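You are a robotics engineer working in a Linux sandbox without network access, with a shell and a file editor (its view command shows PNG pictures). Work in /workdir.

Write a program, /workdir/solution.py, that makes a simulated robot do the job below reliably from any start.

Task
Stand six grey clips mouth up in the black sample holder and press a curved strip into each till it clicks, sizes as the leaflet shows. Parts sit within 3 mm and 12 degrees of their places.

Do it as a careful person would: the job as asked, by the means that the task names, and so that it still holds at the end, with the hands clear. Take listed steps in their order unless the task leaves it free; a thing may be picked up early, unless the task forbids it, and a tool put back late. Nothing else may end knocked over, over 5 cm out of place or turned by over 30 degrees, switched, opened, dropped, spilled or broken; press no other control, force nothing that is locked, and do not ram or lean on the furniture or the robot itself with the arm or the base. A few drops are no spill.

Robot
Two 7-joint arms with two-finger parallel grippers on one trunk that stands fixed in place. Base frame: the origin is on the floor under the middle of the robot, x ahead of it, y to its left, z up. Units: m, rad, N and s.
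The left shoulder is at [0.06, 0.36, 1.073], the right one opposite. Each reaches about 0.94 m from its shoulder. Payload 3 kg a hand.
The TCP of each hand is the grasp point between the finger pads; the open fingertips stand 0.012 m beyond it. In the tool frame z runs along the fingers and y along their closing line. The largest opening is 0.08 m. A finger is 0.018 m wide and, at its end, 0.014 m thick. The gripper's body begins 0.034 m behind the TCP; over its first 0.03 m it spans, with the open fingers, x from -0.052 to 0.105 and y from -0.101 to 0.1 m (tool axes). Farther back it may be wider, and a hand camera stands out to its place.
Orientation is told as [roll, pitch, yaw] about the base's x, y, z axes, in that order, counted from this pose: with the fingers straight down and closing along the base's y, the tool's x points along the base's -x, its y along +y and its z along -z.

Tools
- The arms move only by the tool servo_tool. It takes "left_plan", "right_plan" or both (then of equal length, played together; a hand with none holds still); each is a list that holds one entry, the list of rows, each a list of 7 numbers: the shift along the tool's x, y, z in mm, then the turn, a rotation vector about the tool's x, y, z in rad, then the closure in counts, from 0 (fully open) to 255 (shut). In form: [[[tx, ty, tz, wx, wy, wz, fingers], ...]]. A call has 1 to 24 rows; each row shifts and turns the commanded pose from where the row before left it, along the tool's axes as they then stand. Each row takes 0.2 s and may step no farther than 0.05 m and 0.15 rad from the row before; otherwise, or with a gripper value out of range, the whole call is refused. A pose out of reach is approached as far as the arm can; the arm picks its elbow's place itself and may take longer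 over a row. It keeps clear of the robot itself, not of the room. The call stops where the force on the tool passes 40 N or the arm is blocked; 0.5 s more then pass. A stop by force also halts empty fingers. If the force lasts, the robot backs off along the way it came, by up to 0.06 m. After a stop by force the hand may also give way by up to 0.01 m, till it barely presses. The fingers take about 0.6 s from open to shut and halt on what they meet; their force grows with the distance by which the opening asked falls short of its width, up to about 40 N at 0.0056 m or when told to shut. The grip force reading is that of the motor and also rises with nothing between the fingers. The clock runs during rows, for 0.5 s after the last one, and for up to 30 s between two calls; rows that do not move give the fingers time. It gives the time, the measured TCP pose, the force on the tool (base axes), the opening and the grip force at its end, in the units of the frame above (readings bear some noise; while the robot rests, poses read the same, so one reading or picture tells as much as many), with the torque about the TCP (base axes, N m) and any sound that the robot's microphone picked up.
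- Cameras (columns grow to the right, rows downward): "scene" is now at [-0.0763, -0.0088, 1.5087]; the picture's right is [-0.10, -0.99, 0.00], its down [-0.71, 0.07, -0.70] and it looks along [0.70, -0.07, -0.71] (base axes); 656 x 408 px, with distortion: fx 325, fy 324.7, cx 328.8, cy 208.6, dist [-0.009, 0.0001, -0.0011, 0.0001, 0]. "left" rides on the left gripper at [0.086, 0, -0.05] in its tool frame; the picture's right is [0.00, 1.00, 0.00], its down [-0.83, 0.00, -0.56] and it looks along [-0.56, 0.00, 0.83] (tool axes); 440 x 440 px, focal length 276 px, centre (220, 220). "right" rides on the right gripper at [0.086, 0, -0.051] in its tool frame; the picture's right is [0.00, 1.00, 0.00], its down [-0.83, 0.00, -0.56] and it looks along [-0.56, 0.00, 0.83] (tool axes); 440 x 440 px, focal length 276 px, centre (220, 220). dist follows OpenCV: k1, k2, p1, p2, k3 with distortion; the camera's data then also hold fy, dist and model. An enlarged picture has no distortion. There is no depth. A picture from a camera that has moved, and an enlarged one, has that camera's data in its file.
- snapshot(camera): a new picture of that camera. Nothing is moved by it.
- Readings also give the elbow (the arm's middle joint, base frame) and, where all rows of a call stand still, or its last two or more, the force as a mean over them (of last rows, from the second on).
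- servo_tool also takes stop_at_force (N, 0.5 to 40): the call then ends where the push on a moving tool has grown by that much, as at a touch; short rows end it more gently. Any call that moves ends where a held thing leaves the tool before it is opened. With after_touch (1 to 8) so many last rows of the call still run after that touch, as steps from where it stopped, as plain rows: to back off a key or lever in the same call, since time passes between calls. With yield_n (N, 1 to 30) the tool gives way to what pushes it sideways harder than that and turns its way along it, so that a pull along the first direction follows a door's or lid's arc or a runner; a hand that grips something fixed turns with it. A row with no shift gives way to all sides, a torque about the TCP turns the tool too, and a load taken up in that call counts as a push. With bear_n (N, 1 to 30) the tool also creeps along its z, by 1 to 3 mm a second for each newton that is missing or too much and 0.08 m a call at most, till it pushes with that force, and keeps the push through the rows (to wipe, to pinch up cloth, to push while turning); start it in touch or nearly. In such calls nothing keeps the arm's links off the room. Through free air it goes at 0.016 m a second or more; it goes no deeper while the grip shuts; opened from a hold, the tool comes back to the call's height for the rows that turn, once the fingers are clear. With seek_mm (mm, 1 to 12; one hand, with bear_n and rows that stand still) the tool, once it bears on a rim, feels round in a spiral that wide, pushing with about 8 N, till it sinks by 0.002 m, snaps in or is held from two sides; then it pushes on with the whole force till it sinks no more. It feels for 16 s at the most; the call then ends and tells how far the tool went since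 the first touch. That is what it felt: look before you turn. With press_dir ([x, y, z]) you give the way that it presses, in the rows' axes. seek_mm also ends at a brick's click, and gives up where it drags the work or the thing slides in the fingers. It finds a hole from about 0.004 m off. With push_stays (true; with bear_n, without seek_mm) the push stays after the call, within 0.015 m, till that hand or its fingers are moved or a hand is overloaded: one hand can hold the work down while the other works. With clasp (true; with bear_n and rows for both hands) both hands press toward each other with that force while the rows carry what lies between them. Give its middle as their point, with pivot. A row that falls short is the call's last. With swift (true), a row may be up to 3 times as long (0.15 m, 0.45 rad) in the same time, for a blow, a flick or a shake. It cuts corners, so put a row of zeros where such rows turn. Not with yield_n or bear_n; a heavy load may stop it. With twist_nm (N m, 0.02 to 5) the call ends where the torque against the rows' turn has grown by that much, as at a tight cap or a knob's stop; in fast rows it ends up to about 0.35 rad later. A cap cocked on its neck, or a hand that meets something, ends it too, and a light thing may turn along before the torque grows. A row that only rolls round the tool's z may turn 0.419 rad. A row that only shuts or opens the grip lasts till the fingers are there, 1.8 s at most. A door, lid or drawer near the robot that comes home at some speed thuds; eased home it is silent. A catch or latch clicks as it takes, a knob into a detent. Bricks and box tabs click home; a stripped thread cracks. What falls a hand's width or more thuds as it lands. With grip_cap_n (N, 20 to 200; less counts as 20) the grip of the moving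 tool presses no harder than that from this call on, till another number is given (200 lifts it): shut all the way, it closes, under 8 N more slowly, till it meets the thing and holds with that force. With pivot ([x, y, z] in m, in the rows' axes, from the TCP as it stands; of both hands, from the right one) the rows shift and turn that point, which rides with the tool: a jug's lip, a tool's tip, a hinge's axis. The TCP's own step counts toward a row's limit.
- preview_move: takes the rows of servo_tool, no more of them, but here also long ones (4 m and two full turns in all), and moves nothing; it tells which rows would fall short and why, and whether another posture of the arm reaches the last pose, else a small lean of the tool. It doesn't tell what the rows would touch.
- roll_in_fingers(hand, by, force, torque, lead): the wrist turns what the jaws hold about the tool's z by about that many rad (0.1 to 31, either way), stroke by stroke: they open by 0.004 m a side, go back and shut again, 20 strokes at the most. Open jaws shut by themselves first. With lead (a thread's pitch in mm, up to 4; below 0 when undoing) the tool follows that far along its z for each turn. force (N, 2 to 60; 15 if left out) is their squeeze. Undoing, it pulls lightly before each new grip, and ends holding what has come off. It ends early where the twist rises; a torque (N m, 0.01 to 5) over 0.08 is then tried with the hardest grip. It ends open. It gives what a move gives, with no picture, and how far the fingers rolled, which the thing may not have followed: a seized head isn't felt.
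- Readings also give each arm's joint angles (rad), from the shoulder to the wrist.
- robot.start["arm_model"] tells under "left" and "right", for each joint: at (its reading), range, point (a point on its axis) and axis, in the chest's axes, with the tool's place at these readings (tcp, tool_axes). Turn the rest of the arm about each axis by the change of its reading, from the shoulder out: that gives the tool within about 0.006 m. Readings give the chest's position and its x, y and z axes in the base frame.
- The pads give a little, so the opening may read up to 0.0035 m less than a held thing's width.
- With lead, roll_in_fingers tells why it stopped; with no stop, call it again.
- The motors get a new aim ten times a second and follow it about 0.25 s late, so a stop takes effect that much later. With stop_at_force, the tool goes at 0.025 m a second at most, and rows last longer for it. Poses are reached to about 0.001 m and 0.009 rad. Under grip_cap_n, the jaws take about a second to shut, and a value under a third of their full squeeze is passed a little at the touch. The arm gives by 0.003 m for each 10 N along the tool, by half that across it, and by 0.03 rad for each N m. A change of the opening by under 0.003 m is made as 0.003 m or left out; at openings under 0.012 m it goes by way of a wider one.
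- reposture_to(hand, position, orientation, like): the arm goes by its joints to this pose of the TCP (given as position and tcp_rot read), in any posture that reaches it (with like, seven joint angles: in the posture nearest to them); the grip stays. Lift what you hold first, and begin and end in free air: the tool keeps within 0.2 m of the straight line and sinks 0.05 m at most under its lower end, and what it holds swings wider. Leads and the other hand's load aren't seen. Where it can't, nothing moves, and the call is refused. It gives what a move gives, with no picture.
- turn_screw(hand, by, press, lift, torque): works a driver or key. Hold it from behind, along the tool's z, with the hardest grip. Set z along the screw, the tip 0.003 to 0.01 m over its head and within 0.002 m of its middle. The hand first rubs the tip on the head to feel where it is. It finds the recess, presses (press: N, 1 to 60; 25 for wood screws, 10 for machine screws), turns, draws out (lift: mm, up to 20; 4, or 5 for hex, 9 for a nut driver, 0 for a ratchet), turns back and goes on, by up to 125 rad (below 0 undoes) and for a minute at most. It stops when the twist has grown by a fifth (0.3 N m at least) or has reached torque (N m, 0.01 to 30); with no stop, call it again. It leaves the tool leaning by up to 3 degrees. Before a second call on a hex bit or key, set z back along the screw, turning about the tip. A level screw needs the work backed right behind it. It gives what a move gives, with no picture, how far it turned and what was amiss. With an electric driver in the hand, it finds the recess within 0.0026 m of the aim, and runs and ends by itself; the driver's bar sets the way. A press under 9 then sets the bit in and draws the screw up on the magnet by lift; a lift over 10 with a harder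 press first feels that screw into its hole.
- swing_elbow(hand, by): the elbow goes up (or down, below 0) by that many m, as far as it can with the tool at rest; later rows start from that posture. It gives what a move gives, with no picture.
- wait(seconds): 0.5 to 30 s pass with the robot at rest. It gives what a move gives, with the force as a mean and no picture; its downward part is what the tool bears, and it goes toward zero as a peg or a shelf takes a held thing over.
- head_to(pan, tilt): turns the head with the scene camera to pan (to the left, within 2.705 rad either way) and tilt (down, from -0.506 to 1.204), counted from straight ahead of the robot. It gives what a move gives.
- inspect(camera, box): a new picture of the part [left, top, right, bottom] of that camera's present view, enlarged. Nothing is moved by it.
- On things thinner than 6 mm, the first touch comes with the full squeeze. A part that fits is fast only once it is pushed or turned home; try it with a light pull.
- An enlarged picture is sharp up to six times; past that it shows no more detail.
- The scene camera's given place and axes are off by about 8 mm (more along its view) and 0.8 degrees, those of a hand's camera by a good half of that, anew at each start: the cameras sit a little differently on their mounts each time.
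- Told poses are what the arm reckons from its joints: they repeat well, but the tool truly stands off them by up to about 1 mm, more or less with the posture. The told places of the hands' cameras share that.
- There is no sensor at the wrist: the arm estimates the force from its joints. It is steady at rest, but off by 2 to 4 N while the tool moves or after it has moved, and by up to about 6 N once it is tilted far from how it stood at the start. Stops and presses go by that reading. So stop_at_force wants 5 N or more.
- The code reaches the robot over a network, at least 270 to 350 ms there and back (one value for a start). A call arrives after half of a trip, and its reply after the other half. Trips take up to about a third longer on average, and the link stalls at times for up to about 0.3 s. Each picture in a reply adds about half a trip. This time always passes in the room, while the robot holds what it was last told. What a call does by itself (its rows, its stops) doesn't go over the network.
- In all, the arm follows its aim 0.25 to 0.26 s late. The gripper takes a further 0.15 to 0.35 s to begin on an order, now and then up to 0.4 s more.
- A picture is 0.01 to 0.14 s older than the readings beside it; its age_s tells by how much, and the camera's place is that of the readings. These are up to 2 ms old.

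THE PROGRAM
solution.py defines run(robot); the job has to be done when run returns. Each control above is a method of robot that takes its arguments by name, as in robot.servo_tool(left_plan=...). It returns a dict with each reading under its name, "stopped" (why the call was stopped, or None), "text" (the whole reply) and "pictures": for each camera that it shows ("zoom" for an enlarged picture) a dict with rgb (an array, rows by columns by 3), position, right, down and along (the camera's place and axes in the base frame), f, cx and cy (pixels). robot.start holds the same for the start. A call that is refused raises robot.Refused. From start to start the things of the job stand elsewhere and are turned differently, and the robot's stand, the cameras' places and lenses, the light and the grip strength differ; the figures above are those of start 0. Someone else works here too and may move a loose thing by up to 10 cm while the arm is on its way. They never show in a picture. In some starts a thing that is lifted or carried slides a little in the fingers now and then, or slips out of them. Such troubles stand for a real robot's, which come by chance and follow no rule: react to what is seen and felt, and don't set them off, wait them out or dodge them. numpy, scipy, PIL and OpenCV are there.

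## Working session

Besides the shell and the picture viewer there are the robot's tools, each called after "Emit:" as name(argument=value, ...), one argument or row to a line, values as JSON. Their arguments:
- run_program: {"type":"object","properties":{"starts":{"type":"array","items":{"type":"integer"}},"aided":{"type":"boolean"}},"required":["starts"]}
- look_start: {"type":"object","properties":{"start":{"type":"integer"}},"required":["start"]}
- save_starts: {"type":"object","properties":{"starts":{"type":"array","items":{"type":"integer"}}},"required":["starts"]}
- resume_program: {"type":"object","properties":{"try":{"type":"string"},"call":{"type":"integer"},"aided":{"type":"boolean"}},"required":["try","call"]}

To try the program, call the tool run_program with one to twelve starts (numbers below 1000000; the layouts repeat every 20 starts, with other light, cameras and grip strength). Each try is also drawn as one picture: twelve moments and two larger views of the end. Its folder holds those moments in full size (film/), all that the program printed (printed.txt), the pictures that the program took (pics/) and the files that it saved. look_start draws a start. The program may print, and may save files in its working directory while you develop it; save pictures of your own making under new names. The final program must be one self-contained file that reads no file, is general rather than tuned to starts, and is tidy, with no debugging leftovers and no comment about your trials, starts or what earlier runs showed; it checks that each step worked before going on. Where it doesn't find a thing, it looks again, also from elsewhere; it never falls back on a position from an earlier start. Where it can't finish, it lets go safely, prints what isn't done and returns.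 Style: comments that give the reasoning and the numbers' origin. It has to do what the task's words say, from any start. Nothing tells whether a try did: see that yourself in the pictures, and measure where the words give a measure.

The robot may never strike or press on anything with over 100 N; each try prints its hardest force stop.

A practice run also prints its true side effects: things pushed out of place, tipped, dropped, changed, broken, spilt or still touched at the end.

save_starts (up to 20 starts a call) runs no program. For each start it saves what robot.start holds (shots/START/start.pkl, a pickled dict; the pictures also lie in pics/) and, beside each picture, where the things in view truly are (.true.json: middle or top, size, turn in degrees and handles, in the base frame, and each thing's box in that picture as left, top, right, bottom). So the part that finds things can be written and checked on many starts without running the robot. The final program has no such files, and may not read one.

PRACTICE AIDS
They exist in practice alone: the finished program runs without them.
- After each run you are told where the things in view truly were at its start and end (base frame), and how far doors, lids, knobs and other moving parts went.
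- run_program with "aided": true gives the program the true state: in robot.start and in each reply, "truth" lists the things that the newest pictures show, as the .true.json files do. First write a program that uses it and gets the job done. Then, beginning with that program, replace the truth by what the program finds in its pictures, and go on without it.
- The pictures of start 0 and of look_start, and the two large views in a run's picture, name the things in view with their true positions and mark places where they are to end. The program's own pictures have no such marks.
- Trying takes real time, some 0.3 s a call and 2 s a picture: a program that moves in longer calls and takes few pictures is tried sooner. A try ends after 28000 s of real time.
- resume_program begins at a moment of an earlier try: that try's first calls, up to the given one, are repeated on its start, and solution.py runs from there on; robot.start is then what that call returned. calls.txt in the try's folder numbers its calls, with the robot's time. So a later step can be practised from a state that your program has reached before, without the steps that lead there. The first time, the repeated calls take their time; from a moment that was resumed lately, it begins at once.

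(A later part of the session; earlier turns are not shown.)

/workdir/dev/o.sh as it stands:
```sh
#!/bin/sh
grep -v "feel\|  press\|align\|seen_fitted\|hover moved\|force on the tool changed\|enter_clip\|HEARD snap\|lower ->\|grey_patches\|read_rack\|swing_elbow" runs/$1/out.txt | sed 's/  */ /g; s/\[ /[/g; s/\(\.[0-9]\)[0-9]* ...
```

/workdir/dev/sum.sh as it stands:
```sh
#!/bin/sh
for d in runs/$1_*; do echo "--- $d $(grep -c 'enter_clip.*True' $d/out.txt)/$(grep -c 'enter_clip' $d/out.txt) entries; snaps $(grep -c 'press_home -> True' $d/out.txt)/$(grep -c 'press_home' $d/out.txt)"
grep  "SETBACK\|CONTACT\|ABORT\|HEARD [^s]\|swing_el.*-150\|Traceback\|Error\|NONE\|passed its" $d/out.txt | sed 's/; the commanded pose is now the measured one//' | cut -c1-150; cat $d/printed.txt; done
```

Emit:
run_program(
  starts=[113,114,115,116,117,118,119],
)

```text
start 113: the program ran to its end; ended at 625 s after 501 calls; force stops 0; side effects: none; picture: runs/057_start113/film.png
truly, at the start (base frame, m): upright grey clip middle [0.646, -0.165, 0.747], turned -142.0 degrees; upright grey clip middle [0.612, -0.306, 0.747], turned -36.0 degrees; upright grey clip middle [0.716, 0.033, 0.747], turned -176.0 degrees; upright grey clip middle [0.522, 0.072, 0.747], turned -55.0 degrees; upright grey clip middle [0.683, 0.025, 0.747], turned -163.0 degrees; upright grey clip middle [0.556, -0.067, 0.747], turned -89.0 degrees; short sample strip middle [0.712, -0.154, 0.762], turned -90.0 degrees; short sample strip middle [0.712, -0.046, 0.762], turned -90.0 degrees; medium sample strip middle [0.717, -0.19, 0.765], turned -90.0 degrees; medium sample strip middle [0.717, -0.082, 0.765], turned -90.0 degrees; long sample strip middle [0.725,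 -0.01, 0.768], turned -90.0 degrees; long sample strip middle [0.725, -0.118, 0.768], turned -90.0 degrees; yellow packet middle [0.7, 0.252, 0.75], turned -85.0 degrees; white sample box left lid wing middle [0.61, 0.253, 0.741], turned to 0.0 degrees (shut 90.0, open 0.0); white sample box lid flap middle [0.495, 0.16, 0.741], turned to 0.0 degrees (shut 90.0, open 0.0); white sample box lid middle [0.495, 0.256, 0.741], turned to 0.0 degrees (shut 90.0, open 0.0)
truly, at the end (base frame, m): upright grey clip middle [0.611, -0.081, 0.755], turned -90.0 degrees; upright grey clip middle [0.611, -0.154, 0.755], turned -90.0 degrees; upright grey clip middle [0.611, -0.118, 0.755], turned -90.0 degrees; upright grey clip middle [0.611, -0.189, 0.755], turned -90.0 degrees; upright grey clip middle [0.611, -0.046, 0.755], turned -90.0 degrees; upright grey clip middle [0.61, -0.01, 0.755], turned -90.0 degrees; short sample strip middle [0.619, -0.046, 0.765], turned -90.0 degrees; short sample strip middle [0.616, -0.01, 0.766], turned -90.0 degrees; medium sample strip middle [0.625, -0.118, 0.768], turned -90.0 degrees; medium sample strip middle [0.625, -0.081, 0.768], turned -90.0 degrees; long sample strip middle [0.633, -0.189, 0.77], turned -90.0 degrees; long sample strip middle [0.633, -0.154, 0.77], turned -90.0 degrees; leaflet middle [0.846, -0.149, 0.873], turned -90.0 degrees; white sample box right side middle [0.369, 0.462, 0.741], turned to 0.0 degrees (shut 90.0, open 0.0); white sample box right back ear middle [0.369, 0.357, 0.741], turned to 0.0 degrees (shut 90.0, open 0.0); white sample box lid flap middle [0.495, 0.16, 0.741], turned to 0.0 degrees (shut 90.0, open 0.0)
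truly, parts that move: white sample box left lid wing turns from 90 (shut) to 0 (open) degrees: 0 at the start, 0 to 0 on the way, 0 at the end; white sample box lid flap turns from 90 (shut) to 0 (open) degrees: 0 at the start, 0 to 0 on the way, 0 at the end; white sample box lid turns from 90 (shut) to 0 (open) degrees: 0 at the start, 0 to 0 on the way, 0 at the end; white sample box right side turns from 90 (shut) to 0 (open) degrees: 0 at the start, 0 to 0 on the way, 0 at the end; white sample box right back ear turns from 90 (shut) to 0 (open) degrees: 0 at the start, 0 to 0 on the way, 0 at the end; white sample box back wall turns from 90 (shut) to 0 (open) degrees: -0 at the start, -0 to -0 on the way, -0 at the end; white sample box right lid wing turns from 90 (shut) to 0 (open) degrees: 0 at the start, 0 to 0 on the way, 0 at the end

start 114: the program ran to its end; ended at 730 s after 509 calls; force stops 0; side effects: none; picture: runs/057_start114/film.png
truly, at the start (base frame, m): upright grey clip middle [0.6, -0.105, 0.742], turned 87.0 degrees; upright grey clip middle [0.576, 0.055, 0.747], turned -13.0 degrees; upright grey clip middle [0.552, -0.308, 0.747], turned 49.0 degrees; upright grey clip middle [0.71, 0.084, 0.747], turned -95.0 degrees; upright grey clip middle [0.601, -0.239, 0.747], turned 132.0 degrees; short sample strip middle [0.762, -0.154, 0.762], turned -90.0 degrees; short sample strip middle [0.762, -0.046, 0.762], turned -90.0 degrees; medium sample strip middle [0.767, -0.19, 0.765], turned -90.0 degrees; medium sample strip middle [0.767, -0.082, 0.765], turned -90.0 degrees; long sample strip middle [0.775, -0.01, 0.768], turned -90.0 degrees; long sample strip middle [0.775, -0.118, 0.768], turned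 -90.0 degrees; ink pad middle [0.46, -0.598, 0.828], turned -180.0 degrees; yellow packet middle [0.75, 0.252, 0.75], turned -85.0 degrees; white sample box left lid wing middle [0.66, 0.253, 0.741], turned to 0.0 degrees (shut 90.0, open 0.0); white sample box lid flap middle [0.545, 0.16, 0.741], turned to 0.0 degrees (shut 90.0, open 0.0); white sample box lid middle [0.545, 0.256, 0.741], turned to 0.0 degrees (shut 90.0, open 0.0)
truly, at the end (base frame, m): upright grey clip middle [0.661, -0.189, 0.755], turned -90.0 degrees; upright grey clip middle [0.66, -0.045, 0.755], turned -90.0 degrees; upright grey clip middle [0.661, -0.153, 0.755], turned -90.0 degrees; upright grey clip middle [0.661, -0.082, 0.755], turned -90.0 degrees; upright grey clip middle [0.66, -0.01, 0.755], turned -90.0 degrees; upright grey clip middle [0.661, -0.118, 0.755], turned -90.0 degrees; short sample strip middle [0.666, -0.045, 0.766], turned -90.0 degrees; short sample strip middle [0.666, -0.01, 0.766], turned -90.0 degrees; medium sample strip middle [0.675, -0.118, 0.768], turned -90.0 degrees; medium sample strip middle [0.675, -0.082, 0.768], turned -90.0 degrees; long sample strip middle [0.683, -0.189, 0.77], turned -90.0 degrees; long sample strip middle [0.683, -0.153, 0.77], turned -90.0 degrees; leaflet middle [0.894, -0.13, 0.873], turned -90.0 degrees; white sample box right side middle [0.419, 0.462, 0.741], turned to 0.0 degrees (shut 90.0, open 0.0); white sample box right back ear middle [0.419, 0.357, 0.741], turned to 0.0 degrees (shut 90.0, open 0.0); white sample box lid flap middle [0.545, 0.16, 0.741], turned to 0.0 degrees (shut 90.0, open 0.0)
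truly, parts that move: white sample box left lid wing turns from 90 (shut) to 0 (open) degrees: 0 at the start, 0 to 0 on the way, 0 at the end; white sample box lid flap turns from 90 (shut) to 0 (open) degrees: 0 at the start, 0 to 0 on the way, 0 at the end; white sample box lid turns from 90 (shut) to 0 (open) degrees: 0 at the start, 0 to 0 on the way, 0 at the end; white sample box right side turns from 90 (shut) to 0 (open) degrees: 0 at the start, 0 to 0 on the way, 0 at the end; white sample box right back ear turns from 90 (shut) to 0 (open) degrees: 0 at the start, 0 to 0 on the way, 0 at the end; white sample box right front ear turns from 90 (shut) to 0 (open) degrees: -0 at the start, -0 to -0 on the way, -0 at the end; white sample box back wall turns from 90 (shut) to 0 (open) degrees: -0 at the start, -0 to -0 on the way, -0 at the end; white sample box right lid wing turns from 90 (shut) to 0 (open) degrees: 0 at the start, 0 to 0 on the way, 0 at the end

start 115: the program ran to its end; ended at 703 s after 495 calls; force stops 0; side effects: none; picture: runs/057_start115/film.png
truly, at the start (base frame, m): upright grey clip middle [0.679, -0.023, 0.744], turned -163.0 degrees; upright grey clip middle [0.651, -0.186, 0.755], turned -44.0 degrees; upright grey clip middle [0.577, 0.003, 0.747], turned -40.0 degrees; upright grey clip middle [0.626, -0.412, 0.747], turned -180.0 degrees; upright grey clip middle [0.614, -0.276, 0.747], turned -41.0 degrees; upright grey clip middle [0.725, -0.009, 0.747], turned -157.0 degrees; short sample strip middle [0.762, -0.204, 0.762], turned -90.0 degrees; short sample strip middle [0.762, -0.096, 0.762], turned -90.0 degrees; medium sample strip middle [0.767, -0.24, 0.765], turned -90.0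 degrees; medium sample strip middle [0.767, -0.132, 0.765], turned -90.0 degrees; long sample strip middle [0.775, -0.06, 0.768], turned -90.0 degrees; long sample strip middle [0.775, -0.168, 0.768], turned -90.0 degrees; white sample box lid flap middle [0.545, 0.109, 0.741], turned to 0.0 degrees (shut 90.0, open 0.0); white sample box left lid wing middle [0.66, 0.202, 0.741], turned to 0.0 degrees (shut 90.0, open 0.0); yellow packet middle [0.75, 0.202, 0.75], turned -85.0 degrees; white sample box lid middle [0.545, 0.205, 0.741], turned to 0.0 degrees (shut 90.0, open 0.0)
truly, at the end (base frame, m): upright grey clip middle [0.661, -0.24, 0.755], turned -90.0 degrees; upright grey clip middle [0.66, -0.06, 0.755], turned -90.0 degrees; upright grey clip middle [0.661, -0.168, 0.755], turned -90.0 degrees; upright grey clip middle [0.661, -0.204, 0.755], turned -90.0 degrees; upright grey clip middle [0.661, -0.132, 0.755], turned -90.0 degrees; upright grey clip middle [0.66, -0.096, 0.755], turned -90.0 degrees; short sample strip middle [0.666, -0.096, 0.766], turned -90.0 degrees; short sample strip middle [0.666, -0.06, 0.766], turned -90.0 degrees; medium sample strip middle [0.675, -0.168, 0.768], turned -90.0 degrees; medium sample strip middle [0.675, -0.132, 0.768], turned -90.0 degrees; long sample strip middle [0.683, -0.24, 0.77], turned -90.0 degrees; long sample strip middle [0.683, -0.204, 0.77], turned -90.0 degrees; leaflet middle [0.894, -0.18, 0.873], turned -90.0 degrees; white sample box lid flap middle [0.545, 0.109, 0.741], turned to 0.0 degrees (shut 90.0, open 0.0); white sample box right side middle [0.419, 0.412, 0.741], turned to 0.0 degrees (shut 90.0, open 0.0); white sample box right front ear middle [0.419, 0.519, 0.741],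 turned to -0.0 degrees (shut 90.0, open 0.0)
truly, parts that move: white sample box lid flap turns from 90 (shut) to 0 (open) degrees: 0 at the start, 0 to 0 on the way, 0 at the end; white sample box left lid wing turns from 90 (shut) to 0 (open) degrees: 0 at the start, 0 to 0 on the way, 0 at the end; white sample box lid turns from 90 (shut) to 0 (open) degrees: 0 at the start, 0 to 0 on the way, 0 at the end; white sample box right side turns from 90 (shut) to 0 (open) degrees: 0 at the start, 0 to 0 on the way, 0 at the end; white sample box right front ear turns from 90 (shut) to 0 (open) degrees: -0 at the start, -0 to -0 on the way, -0 at the end; white sample box right back ear turns from 90 (shut) to 0 (open) degrees: 0 at the start, 0 to 0 on the way, 0 at the end; white sample box right lid wing turns from 90 (shut) to 0 (open) degrees: 0 at the start, 0 to 0 on the way, 0 at the end

start 116: the program ran to its end; ended at 728 s after 542 calls; force stops 0; side effects: none; picture: runs/057_start116/film.png
truly, at the start (base frame, m): upright grey clip middle [0.607, -0.124, 0.747], turned 106.0 degrees; upright grey clip middle [0.517, -0.086, 0.747], turned 165.0 degrees; upright grey clip middle [0.622, -0.009, 0.747], turned -110.0 degrees; upright grey clip middle [0.627, 0.064, 0.747], turned -161.0 degrees; upright grey clip middle [0.559, 0.006, 0.755], turned 169.0 degrees; upright grey clip middle [0.474, 0.059, 0.747], turned 92.0 degrees; short sample strip middle [0.662, -0.154, 0.762], turned -90.0 degrees; short sample strip middle [0.662, -0.046, 0.762], turned -90.0 degrees; medium sample strip middle [0.667, -0.19, 0.765], turned -90.0 degrees; medium sample strip middle [0.667, -0.082, 0.765], turned -90.0 degrees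; long sample strip middle [0.675, -0.01, 0.768], turned -90.0 degrees; long sample strip middle [0.675, -0.118, 0.768], turned -90.0 degrees; ink pad middle [0.36, -0.598, 0.828], turned -180.0 degrees; yellow packet middle [0.65, 0.252, 0.75], turned -85.0 degrees; white sample box left lid wing middle [0.56, 0.253, 0.741], turned to 0.0 degrees (shut 90.0, open 0.0); white sample box lid flap middle [0.445, 0.16, 0.741], turned to 0.0 degrees (shut 90.0, open 0.0)
truly, at the end (base frame, m): upright grey clip middle [0.561, -0.082, 0.755], turned -90.0 degrees; upright grey clip middle [0.56, -0.045, 0.755], turned -90.0 degrees; upright grey clip middle [0.561, -0.118, 0.755], turned -90.0 degrees; upright grey clip middle [0.561, -0.154, 0.755], turned -90.0 degrees; upright grey clip middle [0.56, -0.01, 0.755], turned -90.0 degrees; upright grey clip middle [0.561, -0.19, 0.755], turned -90.0 degrees; short sample strip middle [0.567, -0.045, 0.766], turned -89.0 degrees; short sample strip middle [0.566, -0.01, 0.766], turned -90.0 degrees; medium sample strip middle [0.575, -0.118, 0.768], turned -89.0 degrees; medium sample strip middle [0.575, -0.082, 0.768], turned -89.0 degrees; long sample strip middle [0.583, -0.19, 0.77], turned -89.0 degrees; long sample strip middle [0.583, -0.154, 0.77], turned -90.0 degrees; leaflet middle [0.794, -0.13, 0.873], turned -90.0 degrees; white sample box lid flap middle [0.445, 0.16, 0.741], turned to 0.0 degrees (shut 90.0, open 0.0); white sample box middle [0.445, 0.462, 0.741], turned -180.0 degrees; white sample box back wall middle [0.445, 0.356, 0.741], turned to -0.0 degrees (shut 90.0, open 0.0)
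truly, parts that move: white sample box left lid wing turns from 90 (shut) to 0 (open) degrees: 0 at the start, 0 to 0 on the way, 0 at the end; white sample box lid flap turns from 90 (shut) to 0 (open) degrees: 0 at the start, 0 to 0 on the way, 0 at the end; white sample box back wall turns from 90 (shut) to 0 (open) degrees: -0 at the start, -0 to -0 on the way, -0 at the end; white sample box right side turns from 90 (shut) to 0 (open) degrees: 0 at the start, 0 to 0 on the way, 0 at the end; white sample box right back ear turns from 90 (shut) to 0 (open) degrees: 0 at the start, 0 to 0 on the way, 0 at the end; white sample box lid turns from 90 (shut) to 0 (open) degrees: 0 at the start, 0 to 0 on the way, 0 at the end; white sample box right lid wing turns from 90 (shut) to 0 (open) degrees: 0 at the start, 0 to 0 on the way, 0 at the end

start 117: the program ran to its end; ended at 608 s after 450 calls; force stops 1, the hardest at 40 N; side effects: none; picture: runs/057_start117/film.png
truly, at the start (base frame, m): upright grey clip middle [0.765, -0.247, 0.747], turned -64.0 degrees; upright grey clip middle [0.652, -0.03, 0.747], turned 157.0 degrees; upright grey clip middle [0.653, -0.316, 0.747], turned 74.0 degrees; upright grey clip middle [0.699, -0.018, 0.747], turned 56.0 degrees; upright grey clip middle [0.762, -0.282, 0.747], turned -6.0 degrees; upright grey clip middle [0.766, -0.104, 0.747], turned 152.0 degrees; short sample strip middle [0.812, -0.254, 0.762], turned -90.0 degrees; short sample strip middle [0.812, -0.146, 0.762], turned -90.0 degrees; medium sample strip middle [0.817, -0.29, 0.765], turned -90.0 degrees; medium sample strip middle [0.817, -0.182, 0.765], turned -90.0 degrees; long sample strip middle [0.825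, -0.11, 0.768], turned -90.0 degrees; long sample strip middle [0.825, -0.218, 0.768], turned -90.0 degrees; white sample box right lid wing middle [0.479, 0.153, 0.741], turned to 0.0 degrees (shut 90.0, open 0.0); white sample box lid flap middle [0.595, 0.06, 0.741], turned to 0.0 degrees (shut 90.0, open 0.0); white sample box lid middle [0.595, 0.156, 0.741], turned to 0.0 degrees (shut 90.0, open 0.0); ink pad middle [0.51, -0.698, 0.828], turned -180.0 degrees
truly, at the end (base frame, m): upright grey clip middle [0.71, -0.145, 0.755], turned -90.0 degrees; upright grey clip middle [0.711, -0.254, 0.755], turned -90.0 degrees; upright grey clip middle [0.711, -0.218, 0.755], turned -90.0 degrees; upright grey clip middle [0.711, -0.29, 0.755], turned -90.0 degrees; upright grey clip middle [0.711, -0.182, 0.755], turned -90.0 degrees; upright grey clip middle [0.71, -0.109, 0.755], turned -90.0 degrees; short sample strip middle [0.716, -0.145, 0.766], turned -90.0 degrees; short sample strip middle [0.716, -0.109, 0.766], turned -90.0 degrees; medium sample strip middle [0.725, -0.218, 0.768], turned -89.0 degrees; medium sample strip middle [0.725, -0.182, 0.768], turned -90.0 degrees; long sample strip middle [0.733, -0.29, 0.77], turned -90.0 degrees; long sample strip middle [0.733, -0.254, 0.77], turned -90.0 degrees; leaflet middle [0.944, -0.23, 0.873], turned -90.0 degrees; white sample box lid flap middle [0.595, 0.06, 0.741], turned to 0.0 degrees (shut 90.0, open 0.0); white sample box right front ear middle [0.469, 0.469, 0.741], turned to -0.0 degrees (shut 90.0, open 0.0); white sample box right side middle [0.469, 0.362, 0.741], turned to 0.0 degrees (shut 90.0, open 0.0)
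truly, parts that move: white sample box right lid wing turns from 90 (shut) to 0 (open) degrees: 0 at the start, 0 to 0 on the way, 0 at the end; white sample box lid flap turns from 90 (shut) to 0 (open) degrees: 0 at the start, 0 to 0 on the way, 0 at the end; white sample box lid turns from 90 (shut) to 0 (open) degrees: 0 at the start, 0 to 0 on the way, 0 at the end; white sample box right front ear turns from 90 (shut) to 0 (open) degrees: -0 at the start, -0 to -0 on the way, -0 at the end; white sample box right side turns from 90 (shut) to 0 (open) degrees: 0 at the start, 0 to 0 on the way, 0 at the end; white sample box right back ear turns from 90 (shut) to 0 (open) degrees: 0 at the start, 0 to 0 on the way, 0 at the end; white sample box left lid wing turns from 90 (shut) to 0 (open) degrees: 0 at the start, 0 to 0 on the way, 0 at the end

start 118: the program ran to its end; ended at 791 s after 535 calls; force stops 0; side effects: none; picture: runs/057_start118/film.png
truly, at the start (base frame, m): upright grey clip middle [0.575, -0.014, 0.755], turned -55.0 degrees; upright grey clip middle [0.59, -0.133, 0.742], turned 104.0 degrees; upright grey clip middle [0.617, -0.253, 0.747], turned 114.0 degrees; upright grey clip middle [0.498, -0.198, 0.747], turned -68.0 degrees; upright grey clip middle [0.464, -0.274, 0.747], turned 5.0 degrees; upright grey clip middle [0.542, -0.004, 0.755], turned 29.0 degrees; short sample strip middle [0.662, -0.154, 0.762], turned -90.0 degrees; short sample strip middle [0.662, -0.046, 0.762], turned -90.0 degrees; medium sample strip middle [0.667, -0.19, 0.765], turned -90.0 degrees; medium sample strip middle [0.667, -0.082, 0.765], turned -90.0 degrees; long sample strip middle [0.675, -0.01, 0.768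], turned -90.0 degrees; long sample strip middle [0.675, -0.118, 0.768], turned -90.0 degrees; white sample box lid flap middle [0.445, 0.16, 0.741], turned to 0.0 degrees (shut 90.0, open 0.0); white sample box left lid wing middle [0.56, 0.253, 0.741], turned to 0.0 degrees (shut 90.0, open 0.0); ink pad middle [0.36, -0.598, 0.828], turned -180.0 degrees; white sample box lid middle [0.445, 0.256, 0.741], turned to 0.0 degrees (shut 90.0, open 0.0)
truly, at the end (base frame, m): upright grey clip middle [0.56, -0.009, 0.755], turned -90.0 degrees; upright grey clip middle [0.561, -0.19, 0.755], turned -90.0 degrees; upright grey clip middle [0.561, -0.117, 0.755], turned -90.0 degrees; upright grey clip middle [0.561, -0.081, 0.755], turned -90.0 degrees; upright grey clip middle [0.561, -0.154, 0.755], turned -90.0 degrees; upright grey clip middle [0.561, -0.045, 0.755], turned -90.0 degrees; short sample strip middle [0.569, -0.045, 0.765], turned -90.0 degrees; short sample strip middle [0.566, -0.01, 0.766], turned -91.0 degrees; medium sample strip middle [0.575, -0.117, 0.768], turned -89.0 degrees; medium sample strip middle [0.575, -0.081, 0.768], turned -90.0 degrees; long sample strip middle [0.583, -0.19, 0.77], turned -91.0 degrees; long sample strip middle [0.583, -0.154, 0.77], turned -90.0 degrees; leaflet middle [0.794, -0.13, 0.873], turned -90.0 degrees; white sample box lid flap middle [0.445, 0.16, 0.741], turned to 0.0 degrees (shut 90.0, open 0.0); white sample box middle [0.445, 0.462, 0.741], turned -180.0 degrees; white sample box back wall middle [0.445, 0.356, 0.741], turned to -0.0 degrees (shut 90.0, open 0.0)
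truly, parts that move: white sample box lid flap turns from 90 (shut) to 0 (open) degrees: 0 at the start, 0 to 0 on the way, 0 at the end; white sample box left lid wing turns from 90 (shut) to 0 (open) degrees: 0 at the start, 0 to 0 on the way, 0 at the end; white sample box lid turns from 90 (shut) to 0 (open) degrees: 0 at the start, 0 to 0 on the way, 0 at the end; white sample box back wall turns from 90 (shut) to 0 (open) degrees: -0 at the start, -0 to -0 on the way, -0 at the end; white sample box right side turns from 90 (shut) to 0 (open) degrees: 0 at the start, 0 to 0 on the way, 0 at the end; white sample box right back ear turns from 90 (shut) to 0 (open) degrees: 0 at the start, 0 to 0 on the way, 0 at the end

start 119: the program ran to its end; ended at 757 s after 523 calls; force stops 0; side effects: none; picture: runs/057_start119/film.png
truly, at the start (base frame, m): upright grey clip middle [0.612, -0.224, 0.75], turned -42.0 degrees; upright grey clip middle [0.622, -0.323, 0.747], turned -67.0 degrees; upright grey clip middle [0.651, -0.01, 0.747], turned -139.0 degrees; upright grey clip middle [0.577, 0.068, 0.747], turned 28.0 degrees; upright grey clip middle [0.57, -0.21, 0.742], turned 94.0 degrees; upright grey clip middle [0.525, -0.251, 0.747], turned -60.0 degrees; short sample strip middle [0.712, -0.154, 0.762], turned -90.0 degrees; short sample strip middle [0.712, -0.046, 0.762], turned -90.0 degrees; medium sample strip middle [0.717, -0.19, 0.765], turned -90.0 degrees; medium sample strip middle [0.717, -0.082, 0.765], turned -90.0 degrees; long sample strip middle [0.725, -0.01, 0.768], turned -90.0 degrees; long sample strip middle [0.725, -0.118, 0.768], turned -90.0 degrees; white sample box lid flap middle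 [0.495, 0.16, 0.741], turned to 0.0 degrees (shut 90.0, open 0.0); white sample box left lid wing middle [0.61, 0.253, 0.741], turned to 0.0 degrees (shut 90.0, open 0.0); white sample box lid middle [0.495, 0.256, 0.741], turned to 0.0 degrees (shut 90.0, open 0.0); yellow packet middle [0.7, 0.252, 0.75], turned -85.0 degrees
truly, at the end (base frame, m): upright grey clip middle [0.611, -0.19, 0.755], turned -90.0 degrees; upright grey clip middle [0.611, -0.117, 0.755], turned -90.0 degrees; upright grey clip middle [0.61, -0.01, 0.755], turned -90.0 degrees; upright grey clip middle [0.61, -0.046, 0.755], turned -90.0 degrees; upright grey clip middle [0.611, -0.154, 0.755], turned -90.0 degrees; upright grey clip middle [0.611, -0.081, 0.755], turned -90.0 degrees; short sample strip middle [0.616, -0.046, 0.766], turned -90.0 degrees; short sample strip middle [0.616, -0.01, 0.766], turned -90.0 degrees; medium sample strip middle [0.625, -0.117, 0.768], turned -90.0 degrees; medium sample strip middle [0.625, -0.081, 0.768], turned -90.0 degrees; long sample strip middle [0.633, -0.19, 0.77], turned -90.0 degrees; long sample strip middle [0.633, -0.154, 0.77], turned -90.0 degrees; leaflet middle [0.844, -0.13, 0.873], turned -90.0 degrees; white sample box right side middle [0.369, 0.462, 0.741], turned to 0.0 degrees (shut 90.0, open 0.0); white sample box right back ear middle [0.369, 0.357, 0.741], turned to 0.0 degrees (shut 90.0, open 0.0); white sample box lid flap middle [0.495, 0.16, 0.741], turned to 0.0 degrees (shut 90.0, open 0.0)
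truly, parts that move: white sample box lid flap turns from 90 (shut) to 0 (open) degrees: 0 at the start, 0 to 0 on the way, 0 at the end; white sample box left lid wing turns from 90 (shut) to 0 (open) degrees: 0 at the start, 0 to 0 on the way, 0 at the end; white sample box lid turns from 90 (shut) to 0 (open) degrees: 0 at the start, 0 to 0 on the way, 0 at the end; white sample box right side turns from 90 (shut) to 0 (open) degrees: 0 at the start, 0 to 0 on the way, 0 at the end; white sample box right back ear turns from 90 (shut) to 0 (open) degrees: 0 at the start, 0 to 0 on the way, 0 at the end; white sample box back wall turns from 90 (shut) to 0 (open) degrees: -0 at the start, -0 to -0 on the way, -0 at the end
```

```bash
cd /workdir; dev/sum.sh 057;  grep -B5 -A1 "passed its" runs/057_start117/out.txt | cut -c1-130; dev/o.sh 057_start113 170 | grep "next_move -> clip\|STOP\|SHORT\|OFF\|find_bench"; dev/o.sh 053_start102 170 | grep "next_move -> clip\|STOP\|SHORT\|OFF"
```

```text
--- runs/057_start113 6/6 entries; snaps 6/6
--- runs/057_start114 6/6 entries; snaps 6/6
--- runs/057_start115 6/6 entries; snaps 6/6
--- runs/057_start116 6/6 entries; snaps 6/6
 287.2 SETBACK the clip is held mouth down q 0.89
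 336.9 SETBACK the right arm was stopped: stopped in row 1 (right hand): the held thing left the tool q 0.93
--- runs/057_start117 6/6 entries; snaps 6/6
 192.4 STOP right [ 709.  -146.3  768.3] [0.8 1.1 0.3]  the force on the tool passed its limit at 40 N (the readings are
--- runs/057_start118 6/6 entries; snaps 6/6
 381.4 SETBACK the fingers have met something beside the clip q 0.9
--- runs/057_start119 6/6 entries; snaps 6/6
 337.8 swing_elbow -> (-150, [1.737, 1.103, -1.227, 2.356, 1.445, 1.011, -1.049]) (0.0s)
 182.8 carry clip tip height 36 legs [3, 1]
 185.7 hover moved by [ 0.63 -0.28  0.1   0.29 -1.05  0.31] free fit [ 0.01  0.32 -0.27] q 0.91 F [0.3 0.8 1.5] w 13.7
 188.5 align -> [-0.31 -0.25 -1.14] (0.0s)
 190.2 STOP right [ 709.8 -145.7  772.8] [1.8 2.4 1.6]  the force on the tool changed by as much as was asked; the comma
 190.2 lower -> 4.1/14.9 F=[1.8 2.4 1.6] foot [0.27 0.24 4.84] (0.0s)
 192.4 STOP right [ 709.  -146.3  768.3] [0.8 1.1 0.3]  the force on the tool passed its limit at 40 N (the readings are
 192.4 SEEK  foot [-0.49 -0.35  0.34] F [0.8 1.1 0.3] stance [-1.52 -0.37 -4.5  -0.18 -0.06  0.04] |  ['stopped', 'text', 'time', 
 12.1 find_bench -> [609.3 -99.5 748.2] yaw 0.0 lim [-157.4 -369.3 139.2 190.4 ] mount [0.6 -4.3 0.3 0.3 0.5 0.1] (0.9s)
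 110.8 next_move -> clip at [554.6 -67.5 747.2] up=[-0. 0. 1.] yaw=-89 slack 0.0: w=14.4 pick [554.6 -67.5 760.5 0.6 -0. 0. ] to GOAL (0.0s)
 146.7 next_move -> clip at [682.0 24.6 747.2] up=[0. -0. 1.] yaw=-163 slack 0.0: w=4.4 pick [682.0 24.6 760.7 17.4 0. 0. ] to [666.7 21.0 760.7 30.0 0. 0. ] (0.8s)
 169.3 next_move -> clip at [666.7 21.0 747.2] up=[0. 0. 1.] yaw=-150 slack 0.0: w=14.4 pick [666.7 21.0 760.5 -59.9 0. 0. ] to GOAL (0.0s)
 202.5 next_move -> clip at [645.3 -165.2 747.2] up=[0. -0. 1.] yaw=-142 slack 0.0: w=14.4 pick [645.3 -165.2 761.2 -51.8 0. -0. ] to GOAL (0.2s)
 231.2 STOP right [610.1 -82.4 769.6] [-0.5 1.5 2.3] it sank and bears again, or is held from two sides; the commande
 235.7 next_move -> clip at [715.0 33.2 747.2] up=[0. -0. 1.] yaw=-176 slack 0.0: w=4.4 pick [712.7 33.1 755.9 3.8 -15. 0. ] to [664.7 19.9 755.9 30.0 -15. 0. ] (0.6s)
 260.0 next_move -> clip at [666.7 21.0 747.2] up=[0. 0. 1.] yaw=-150 slack 0.0: w=14.4 pick [666.7 21.0 760.5 -59.9 0. 0. ] to GOAL (0.0s)
 291.3 next_move -> clip at [611.0 -305.9 747.2] up=[-0. 0. 1.] yaw=-36 slack 0.0: w=14.4 pick [611.0 -305.9 760.5 53.8 -0. 0. ] to GOAL (0.0s)
 320.6 STOP right [610.4 -154.4 769.2] [-0.3 -1.2 2.5] it sank and bears again, or is held from two sides; the commande
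 324.8 next_move -> clip at [521.2 71.4 747.2] up=[-0. 0. 1.] yaw=-55 slack 0.0: w=14.4 pick [521.2 71.4 760.5 35.2 -0. 0. ] to GOAL (0.0s)
 110.9 next_move -> clip at [579.9 18.0 746.9] up=[-0. -0. 1.] yaw=179 slack 0.0: w=14.4 pick [579.9 18.0 760.2 -90.5 0. 0. ] to GOAL (0.0s)
 151.0 STOP right [657. -60.1 769.5] [1.2 -0.1 -0.1] it sank and bears again, or is held from two sides; the commande
 155.2 next_move -> clip at [714.8 -161.3 746.9] up=[0. -0. 1.] yaw=38 slack 0.0: w=14.4 pick [714.8 -161.3 760.2 127.8 0. -0. ] to GOAL (0.0s)
 189.7 next_move -> clip at [575.6 -317.8 746.9] up=[-0. 0. 1.] yaw=-142 slack 0.0: w=14.4 pick [575.6 -317.8 760.2 -52.2 -0. 0. ] to GOAL (0.0s)
 221.4 next_move -> clip at [711.8 -372.4 746.9] up=[0. -0. 1.] yaw=24 slack 0.0: w=14.4 pick [711.8 -372.4 760.2 114.1 0. -0. ] to GOAL (0.0s)
 252.9 STOP right [657.8 -168.4 767.8] [0.4 1.3 1.6] it sank and bears again, or is held from two sides; the commande
 257.6 next_move -> clip at [692.0 -140.3 742.2] up=[0. 1. -0.] yaw=74 slack 0.0: w=14.4 pick [697.8 -142.0 753.4 164.1 -0. -0. ] to [710.3 -6.3 753.4 0.2 0. 0. ] (0.3s)
 287.9 next_move -> clip at [690.8 -57.2 742.2] up=[-0. -1. -0.] yaw=-90 slack 0.0: w=14.4 pick [691.8 -57.2 753.4 -0.3 0. 0. ] to [567.3 -6.9 753.4 0.2 -0. -0. ] (0.1s)
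 309.5 next_move -> clip at [716.3 -6.2 742.2] up=[0. 1. 0.] yaw=-90 slack 0.0: w=14.4 pick [709.1 -6.3 754.0 180.2 44. -0. ] to [529.6 -7.1 754.2 0.2 -46. -0. ] (0.5s)
 341.0 next_move -> clip at [721.5 -6.9 742.2] up=[-0. 1. 0.] yaw=-89 slack 1.5: w=14.4 pick [714.3 -7.1 754.0 181.1 44. -0. ] to [529.6 -7.1 754.2 0.2 -46. -0. ] (0.6s)
 380.8 next_move -> clip at [541.3 -7.1 746.9] up=[0. 0. 1.] yaw=90 slack 1.5: w=14.4 pick [541.3 -7.1 760.2 180.2 0. 0. ] to GOAL (0.0s)
 401.2 STOP right [632.5 -181.3 781.1] [1.2 2.5 -0.2] : the held thing left the tool; the commanded pose is now the mea
 416.7 next_move -> clip at [611.0 -188.2 742.2] up=[0. 1. 0.] yaw=-34 slack 3.0: NONE (0.2s)
 416.7 next_move -> clip at [566.3 -6.9 742.2] up=[0. -1. 0.] yaw=-90 slack 3.0: w=14.4 pick [573.6 -6.9 754.0 0.2 44. 0. ] to [579.6 -6.9 754.2 0.2 -46. 0. ] (0.1s)
 450.2 next_move -> clip at [591.3 -6.8 746.9] up=[0. 0. 1.] yaw=-90 slack 3.0: w=14.4 pick [591.3 -6.8 760.2 0.2 0. 0. ] to GOAL (0.0s)
 481.3 STOP right [659.2 -204.3 768.5] [3. 1.7 1.6] it sank and bears again, or is held from two sides; the commande
 485.3 next_move -> clip at [611.0 -188.2 742.2] up=[0. 1. 0.] yaw=-34 slack 0.0: w=13.9 pick [611.0 -188.2 753.4 -34.1 -0. -0. ] to [592.8 -306.8 753.4 60.2 -0. -0. ] (0
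 510.0 next_move -> clip at [592.8 -306.8 742.2] up=[0. 1. 0.] yaw=60 slack 0.0: w=14.4 pick [599.0 -310.4 754.0 -29.7 44. -0. ] to [557.5 -301.1 754.2 -29.7 -46. 0. ] (0
 537.9 next_move -> clip at [567.8 -306.9 746.9] up=[0. 0. 1.] yaw=60 slack 0.0: w=14.4 pick [567.8 -306.9 760.2 150.2 0. 0. ] to GOAL (0.0s)
```

```bash
cd /workdir; ls runs/057_start113/film runs/053_start102/film; python3 -c "
from PIL import Image; import glob
print([Image.open(f).size for f in sorted(glob.glob('runs/057_start113/film/*'))][:3])"; grep -h "leaflet" shots/13/pics/*.true.json | head -3; python3 - <<'E'
import json,glob
for s in (13,2):
  for f in glob.glob(f'/workdir/shots/{s}/pics/*scene*.true.json'):
    T=json.load(open(f)); T=T['things'] if isinstance(T,dict) else T
    for t in T:
        if 'leaflet' in json.dumps(t): print(s,t)
E
```

```text
runs/053_start102/film:
00_0s.png
01_31s.png
02_74s.png
03_111s.png
04_162s.png
05_228s.png
06_285s.png
07_395s.png
08_544s.png
09_671s.png
10_788s.png
11_885s.png

runs/057_start113/film:
00_0s.png
01_20s.png
02_61s.png
03_92s.png
04_118s.png
05_147s.png
06_206s.png
07_254s.png
08_314s.png
09_388s.png
10_535s.png
11_625s.png
[(640, 400), (640, 400), (640, 400)]
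```

View /workdir/runs/057_start113/film.png

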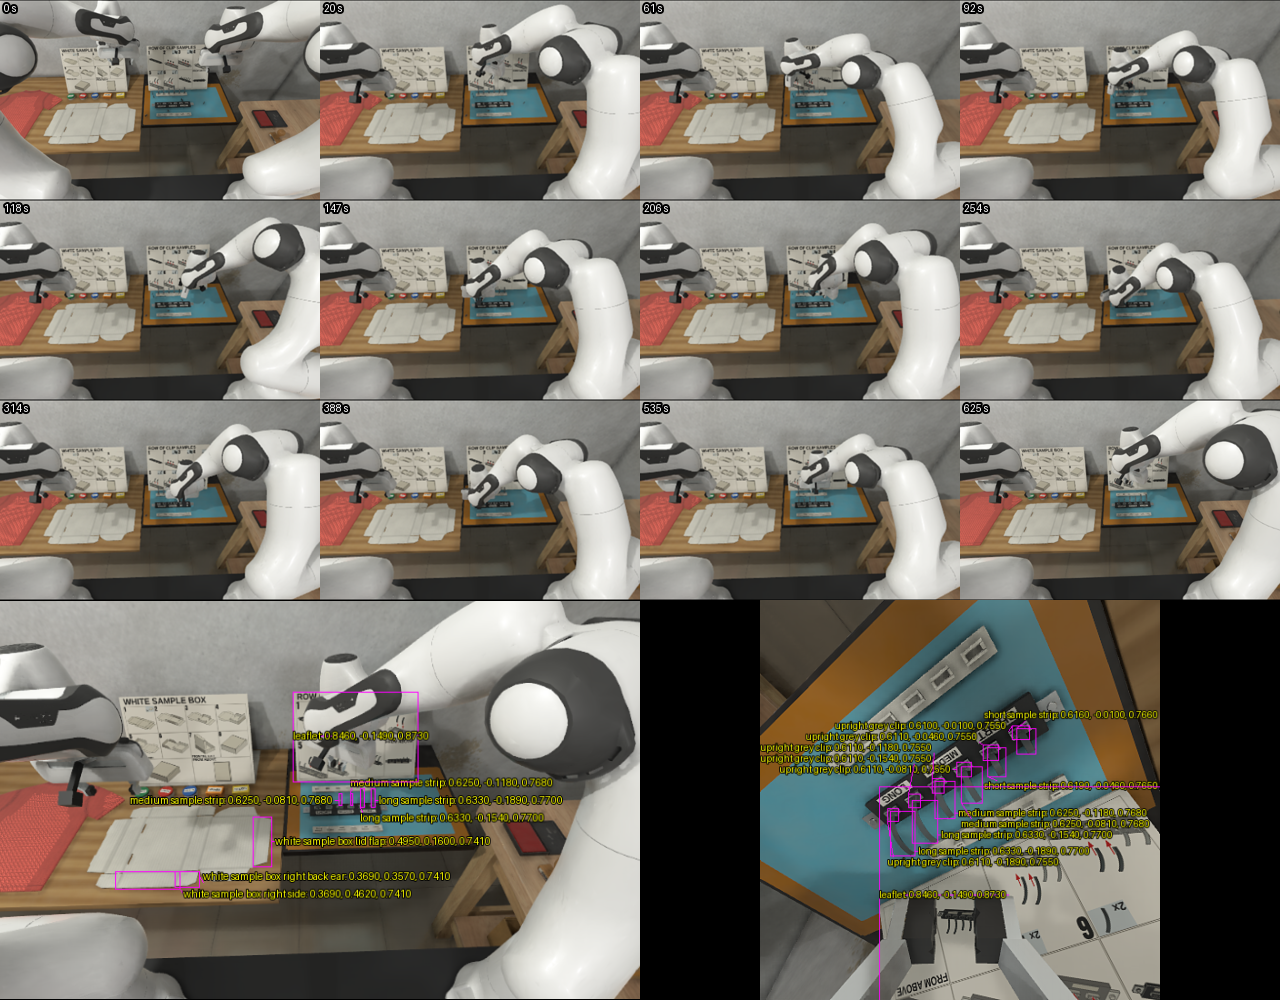

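```bash
cd /workdir; python3 - <<'E'
import cv2,glob,numpy as np
rows=[]
for run,box in (('057_start113',(275,75,455,215)),('053_start102',(275,75,455,215))):
    F=sorted(glob.glob(f'runs/{run}/film/*')); ims=[]
    for f in F:
        im=cv2.imread(f)[box[1]:box[3],box[0]:box[2]]; im=cv2.resize(im,None,fx=1.6,fy=1.6,interpolation=cv2.INTER_CUBIC)
        cv2.putText(im,f.split('_')[-1][:-4],(2,12),0,0.5,(0,255,255),1); ims.append(im)
    rows+= [np.hstack(ims[:6]),np.hstack(ims[6:])]
cv2.imwrite('pics/m.png',np.vstack(rows))
E
ls -d runs/*_start{13,53,2,62}; ls runs/057_start113
```

```text
runs/014_start13
runs/014_start2
runs/025_start2
runs/040_start53
runs/041_start2
runs/042_start62
runs/044_start62
calls.txt
film
film.png
log.pkl
out.txt
pics
printed.txt
solution.py
```

View /workdir/pics/m.png

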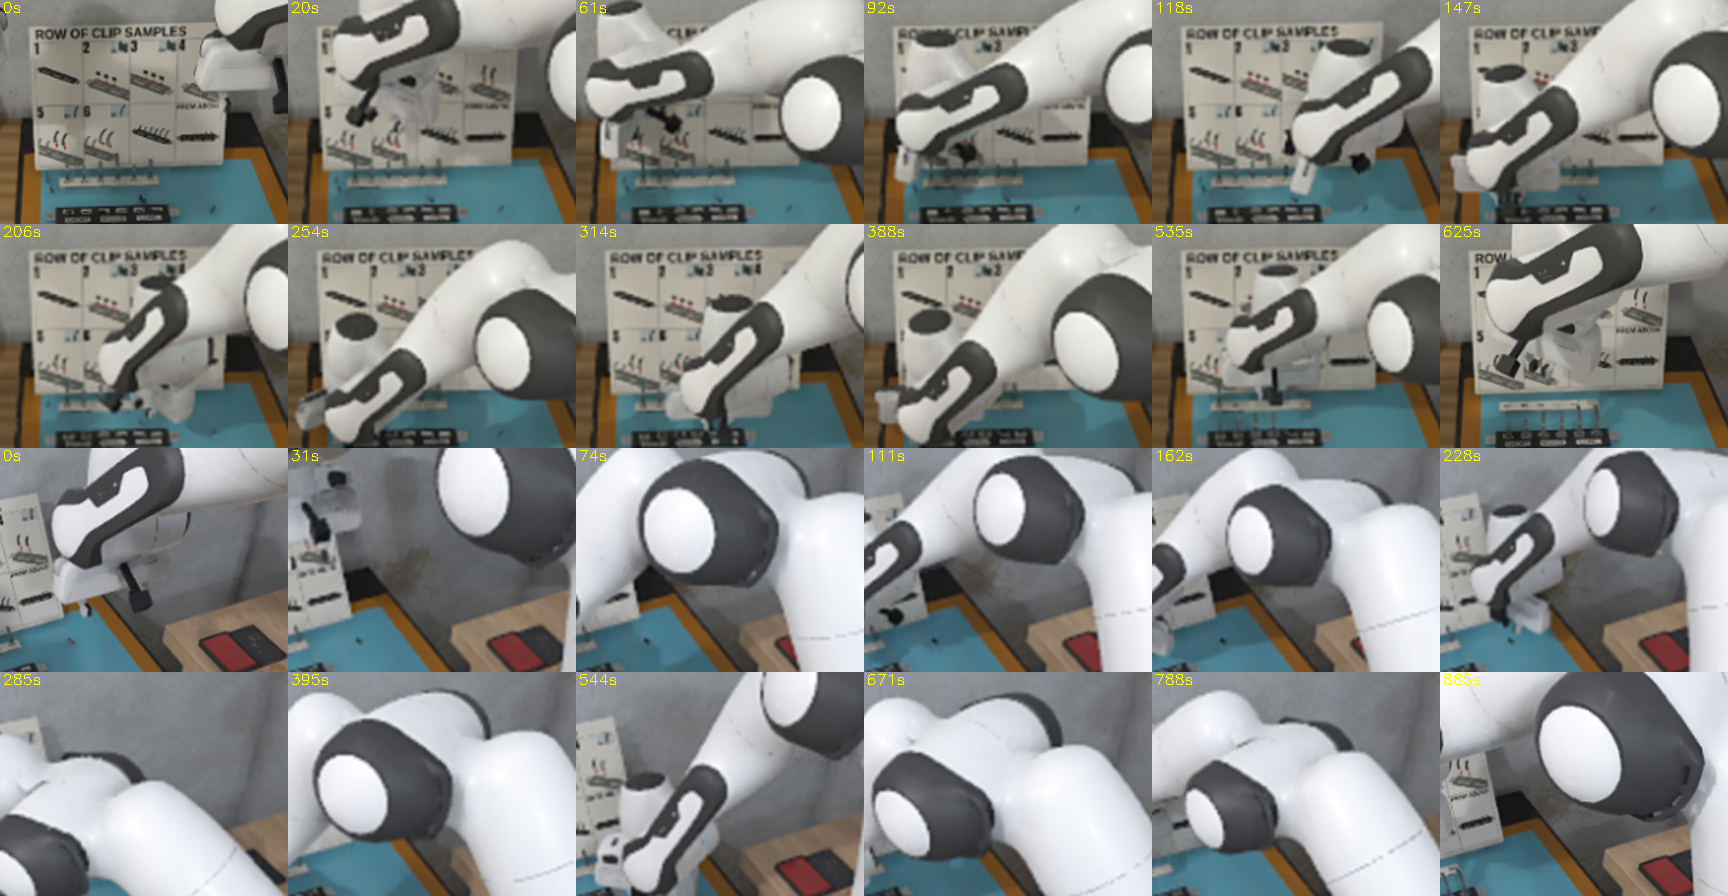

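```bash
cd /workdir; python3 - <<'E'
import cv2,glob,numpy as np,json
def shift(a,b,box):
    A,B=[cv2.imread(f,0).astype(np.float32) for f in (a,b)]
    t=A[box[1]:box[3],box[0]:box[2]]; r=cv2.matchTemplate(B[box[1]-12:box[3]+12,box[0]-12:box[2]+12],t,cv2.TM_CCOEFF_NORMED)
    return np.array(np.unravel_index(r.argmax(),r.shape))-12,r.max()
print(shift('runs/057_start113/film/00_0s.png','runs/057_start113/film/10_535s.png',(290,88,325,180)))
print(shift('runs/053_start102/film/01_31s.png','runs/053_start102/film/11_885s.png',(280,160,316,188)))
for s in range(20):
  for f in glob.glob(f'shots/{s}/pics/*.true.json'):
    T=json.load(open(f)); T=T['things'] if isinstance(T,dict) else T
    for t in T:
        if t.get('name')=='leaflet' and s in (2,13): print(s,t)
E
```

```text
(array([0, 0]), np.float32(0.82548136))
(array([0, 0]), np.float32(0.94856584))
```

```bash
cd /workdir; dev/o.sh 057_start116 170 | awk '$1>20 && $1<400' | grep -v "carry\|feel_foot\|sink\|STEP\|SEEK" | cut -c1-165| head -36; for r in 056_start110 057_start118; do grep -B6 -A1 "met something" runs/$r/out.txt | sed 's/  */ /g' | cut -c1-200; done
```

```text
 21.6 read_row -> ['l', 's', 'm', 'l', 's', 'm'] (3.6s)
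 41.8 examine -> [561.5 8.9 744.4] => clip at [559.4 3.7 754.3] up=[-0. 0. 1.] yaw=169 q=0.8/270 rival 102 n=2 (3.8s)
 52.9 examine -> [608.3 -124.9 744.4] => clip at [607.2 -125.7 746.3] up=[-0. -0. 1.] yaw=106 q=0.9/369 rival 189 n=2 (4.7s)
 65.0 examine -> [627.8 64.9 744.4] => clip at [627.3 62.6 746.3] up=[-0. 0. 1.] yaw=-162 q=0.9/368 rival 248 n=2 (3.6s)
 75.9 examine -> [474.3 58.1 744.4] => clip at [474.9 57.3 746.3] up=[-0. -0. 1.] yaw=92 q=0.8/348 rival 165 n=2 (5.2s)
 88.4 examine -> [518.8 -87.0 744.4] => clip at [517.8 -88.4 746.3] up=[-0. 0. 1.] yaw=165 q=0.9/360 rival 208 n=2 (6.2s)
 102.3 examine -> [624.7 -7.5 744.4] => clip at [622.2 -11.1 746.3] up=[0. 0. 1.] yaw=-111 q=0.8/294 rival 261 n=2 (5.7s)
 102.3 next_move -> clip at [559.4 3.7 754.3] up=[-0. 0. 1.] yaw=169 slack 0.0: w=14.4 pick [559.4 3.7 767.6 -100.9 -0. 0. ] to GOAL (0.0s)
 124.8 pick -> q=0.9 [561.0 6.2 754.3] w=13.7 dev [0.2 0. -0.2 0. 0.1 0. ]
 144.2 STOP right [559.6 -10.2 767.6] [0.4 -0.5 1.3] it sank and bears again, or is held from two sides; the commande
 149.0 next_move -> clip at [517.8 -88.4 746.3] up=[-0. 0. 1.] yaw=165 slack 0.0: w=14.4 pick [517.8 -88.4 760.4 -105.4 -0. 0. ] to GOAL (0.2s)
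 162.4 pick -> q=0.8 [519.2 -85.7 746.3] w=13.3 dev [0.4 0. -0.6 0. 0.0 0. ]
 185.7 next_move -> clip at [607.2 -125.7 746.3] up=[-0. -0. 1.] yaw=106 slack 0.0: w=14.4 pick [607.2 -125.7 759.6 195.5 0. 0. ] to GOAL (0.0s)
 202.8 pick -> q=0.9 [609.8 -123.8 746.3] w=13.7 dev [-0.4 0. -0.1 0. -0.0 0. ]
 224.5 STOP right [558.3 -82. 767.7] [2.4 0.3 0.4] it sank and bears again, or is held from two sides; the commande
 228.9 next_move -> clip at [622.2 -11.1 746.3] up=[0. 0. 1.] yaw=-111 slack 0.0: w=14.4 pick [622.2 -11.1 759.6 -20.5 -0. -0. ] to GOAL (0.0s)
 239.6 pick -> q=0.8 [622.2 -9.9 746.3] w=13.7 dev [-0.3 0. -0.1 0. -0.2 0. ]
 258.7 STOP right [561.4 -117.7 767.7] [2. 0. 1.7] it sank and bears again, or is held from two sides; the commande
 263.5 next_move -> clip at [627.3 62.6 746.3] up=[-0. 0. 1.] yaw=-162 slack 0.0: w=14.4 pick [626.7 64.6 760.1 -71.6 -24. 0. ] to GOAL (0.2s)
 275.7 pick -> q=0.9 [628.0 65.1 746.3] w=13.7 dev [-1.4 0. 0.6 0. 0.0 0. ]
 287.2 SETBACK the clip is held mouth down q 0.8
 316.8 examine -> [520.3 -158.2 744.4] => clip at [519.5 -158.9 746.3] up=[0. 0. 1.] yaw=-90 q=0.9/379 rival 344 n=2 (5.6s)
 316.8 next_move -> clip at [519.5 -158.9 746.3] up=[0. 0. 1.] yaw=-90 slack 1.5: w=14.4 pick [519.5 -158.9 759.6 0.3 -0. -0. ] to GOAL (0.0s)
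 334.2 pick -> q=0.9 [519.1 -157.8 746.3] w=13.7 dev [-0.2 0. 0.5 0. -0.0 0. ]
 336.9 STOP right [544.8 -155.9 785.9] [0.8 1.3 -0.1] the held thing left the tool; the commanded pose is now the meas
 336.9 SETBACK the right arm was stopped: stopped in row 1 (right hand): the held thing left the tool; the commanded pose is now the measured one q 0.9
 353.8 examine -> [547.6 -159.6 744.4] => clip at [545.2 -161.2 754.3] up=[0. 0. 1.] yaw=-90 q=0.9/299 rival 264 n=2 (5.5s)
 353.8 next_move -> clip at [545.2 -161.2 754.3] up=[0. 0. 1.] yaw=-90 slack 3.0: w=14.4 pick [545.2 -161.2 767.6 -0.2 -0. -0. ] to GOAL (0.0s)
 371.1 pick -> q=0.9 [544.7 -160.2 754.3] w=13.7 dev [-0.0 0. -0.1 0. -0.1 0. ]
 391.6 STOP right [561. -153.6 767.6] [-0.2 0.5 -1. ] it sank and bears again, or is held from two sides; the commande
 396.1 next_move -> clip at [474.9 57.3 746.3] up=[-0. -0. 1.] yaw=92 slack 0.0: w=14.4 pick [474.9 57.3 759.6 181.5 0. 0. ] to GOAL (0.0s)
 193.5 seen_fitted -> True clip 1 q=0.92 [ 0.42 -0.51 0. -0.09 -0.26 0.52] (0.0s)
 193.5 == STEP clip 2
 193.5 next_move -> clip at [ 640.45 -180.84 746.57] up=[0. 0. 1.] yaw=-15 slack 0.0: w=14.4 pick [ 641.52 -176.99 760.62 74.57 -0. -0. ] to GOAL (0.2s)
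 200.8 align -> [-0.41 0.41 0.04] (0.0s)
 202.5 STOP right [ 641.9 -178. 766.1] [ 0.1 -0.7 0.6] the force on the tool changed by as much as was asked; the comma
 202.5 lower -> 10.5/16.0 F=[ 0.1 -0.7 0.6] (0.0s)
 202.5 SETBACK the fingers have met something beside the clip q 0.87
 205.3 == STEP clip 2
 364.7 seen_fitted -> True clip 4 q=0.88 [-0.13 -0.11 0. -0.94 0.26 0.22] (0.0s)
 364.7 == STEP clip 5
 364.7 next_move -> clip at [ 588.96 -132.99 742.36] up=[-0. 1. -0.] yaw=104 slack 0.0: w=14.4 pick [ 595.74 -131.25 753.61 194.46 -0. 0. ] to [ 585.21 -275.54 753.61 -30.1 0. -0. ] (0.5s)
 379.7 align -> [0.1 0.93 0.14] (0.0s)
 381.4 STOP right [ 594.3 -133.4 760.3] [ 1.4 -2.3 -2.3] the force on the tool changed by as much as was asked; the comma
 381.4 lower -> 9.2/15.9 F=[ 1.4 -2.3 -2.3] (0.0s)
 381.4 SETBACK the fingers have met something beside the clip q 0.9
 384.1 == STEP clip 5
```

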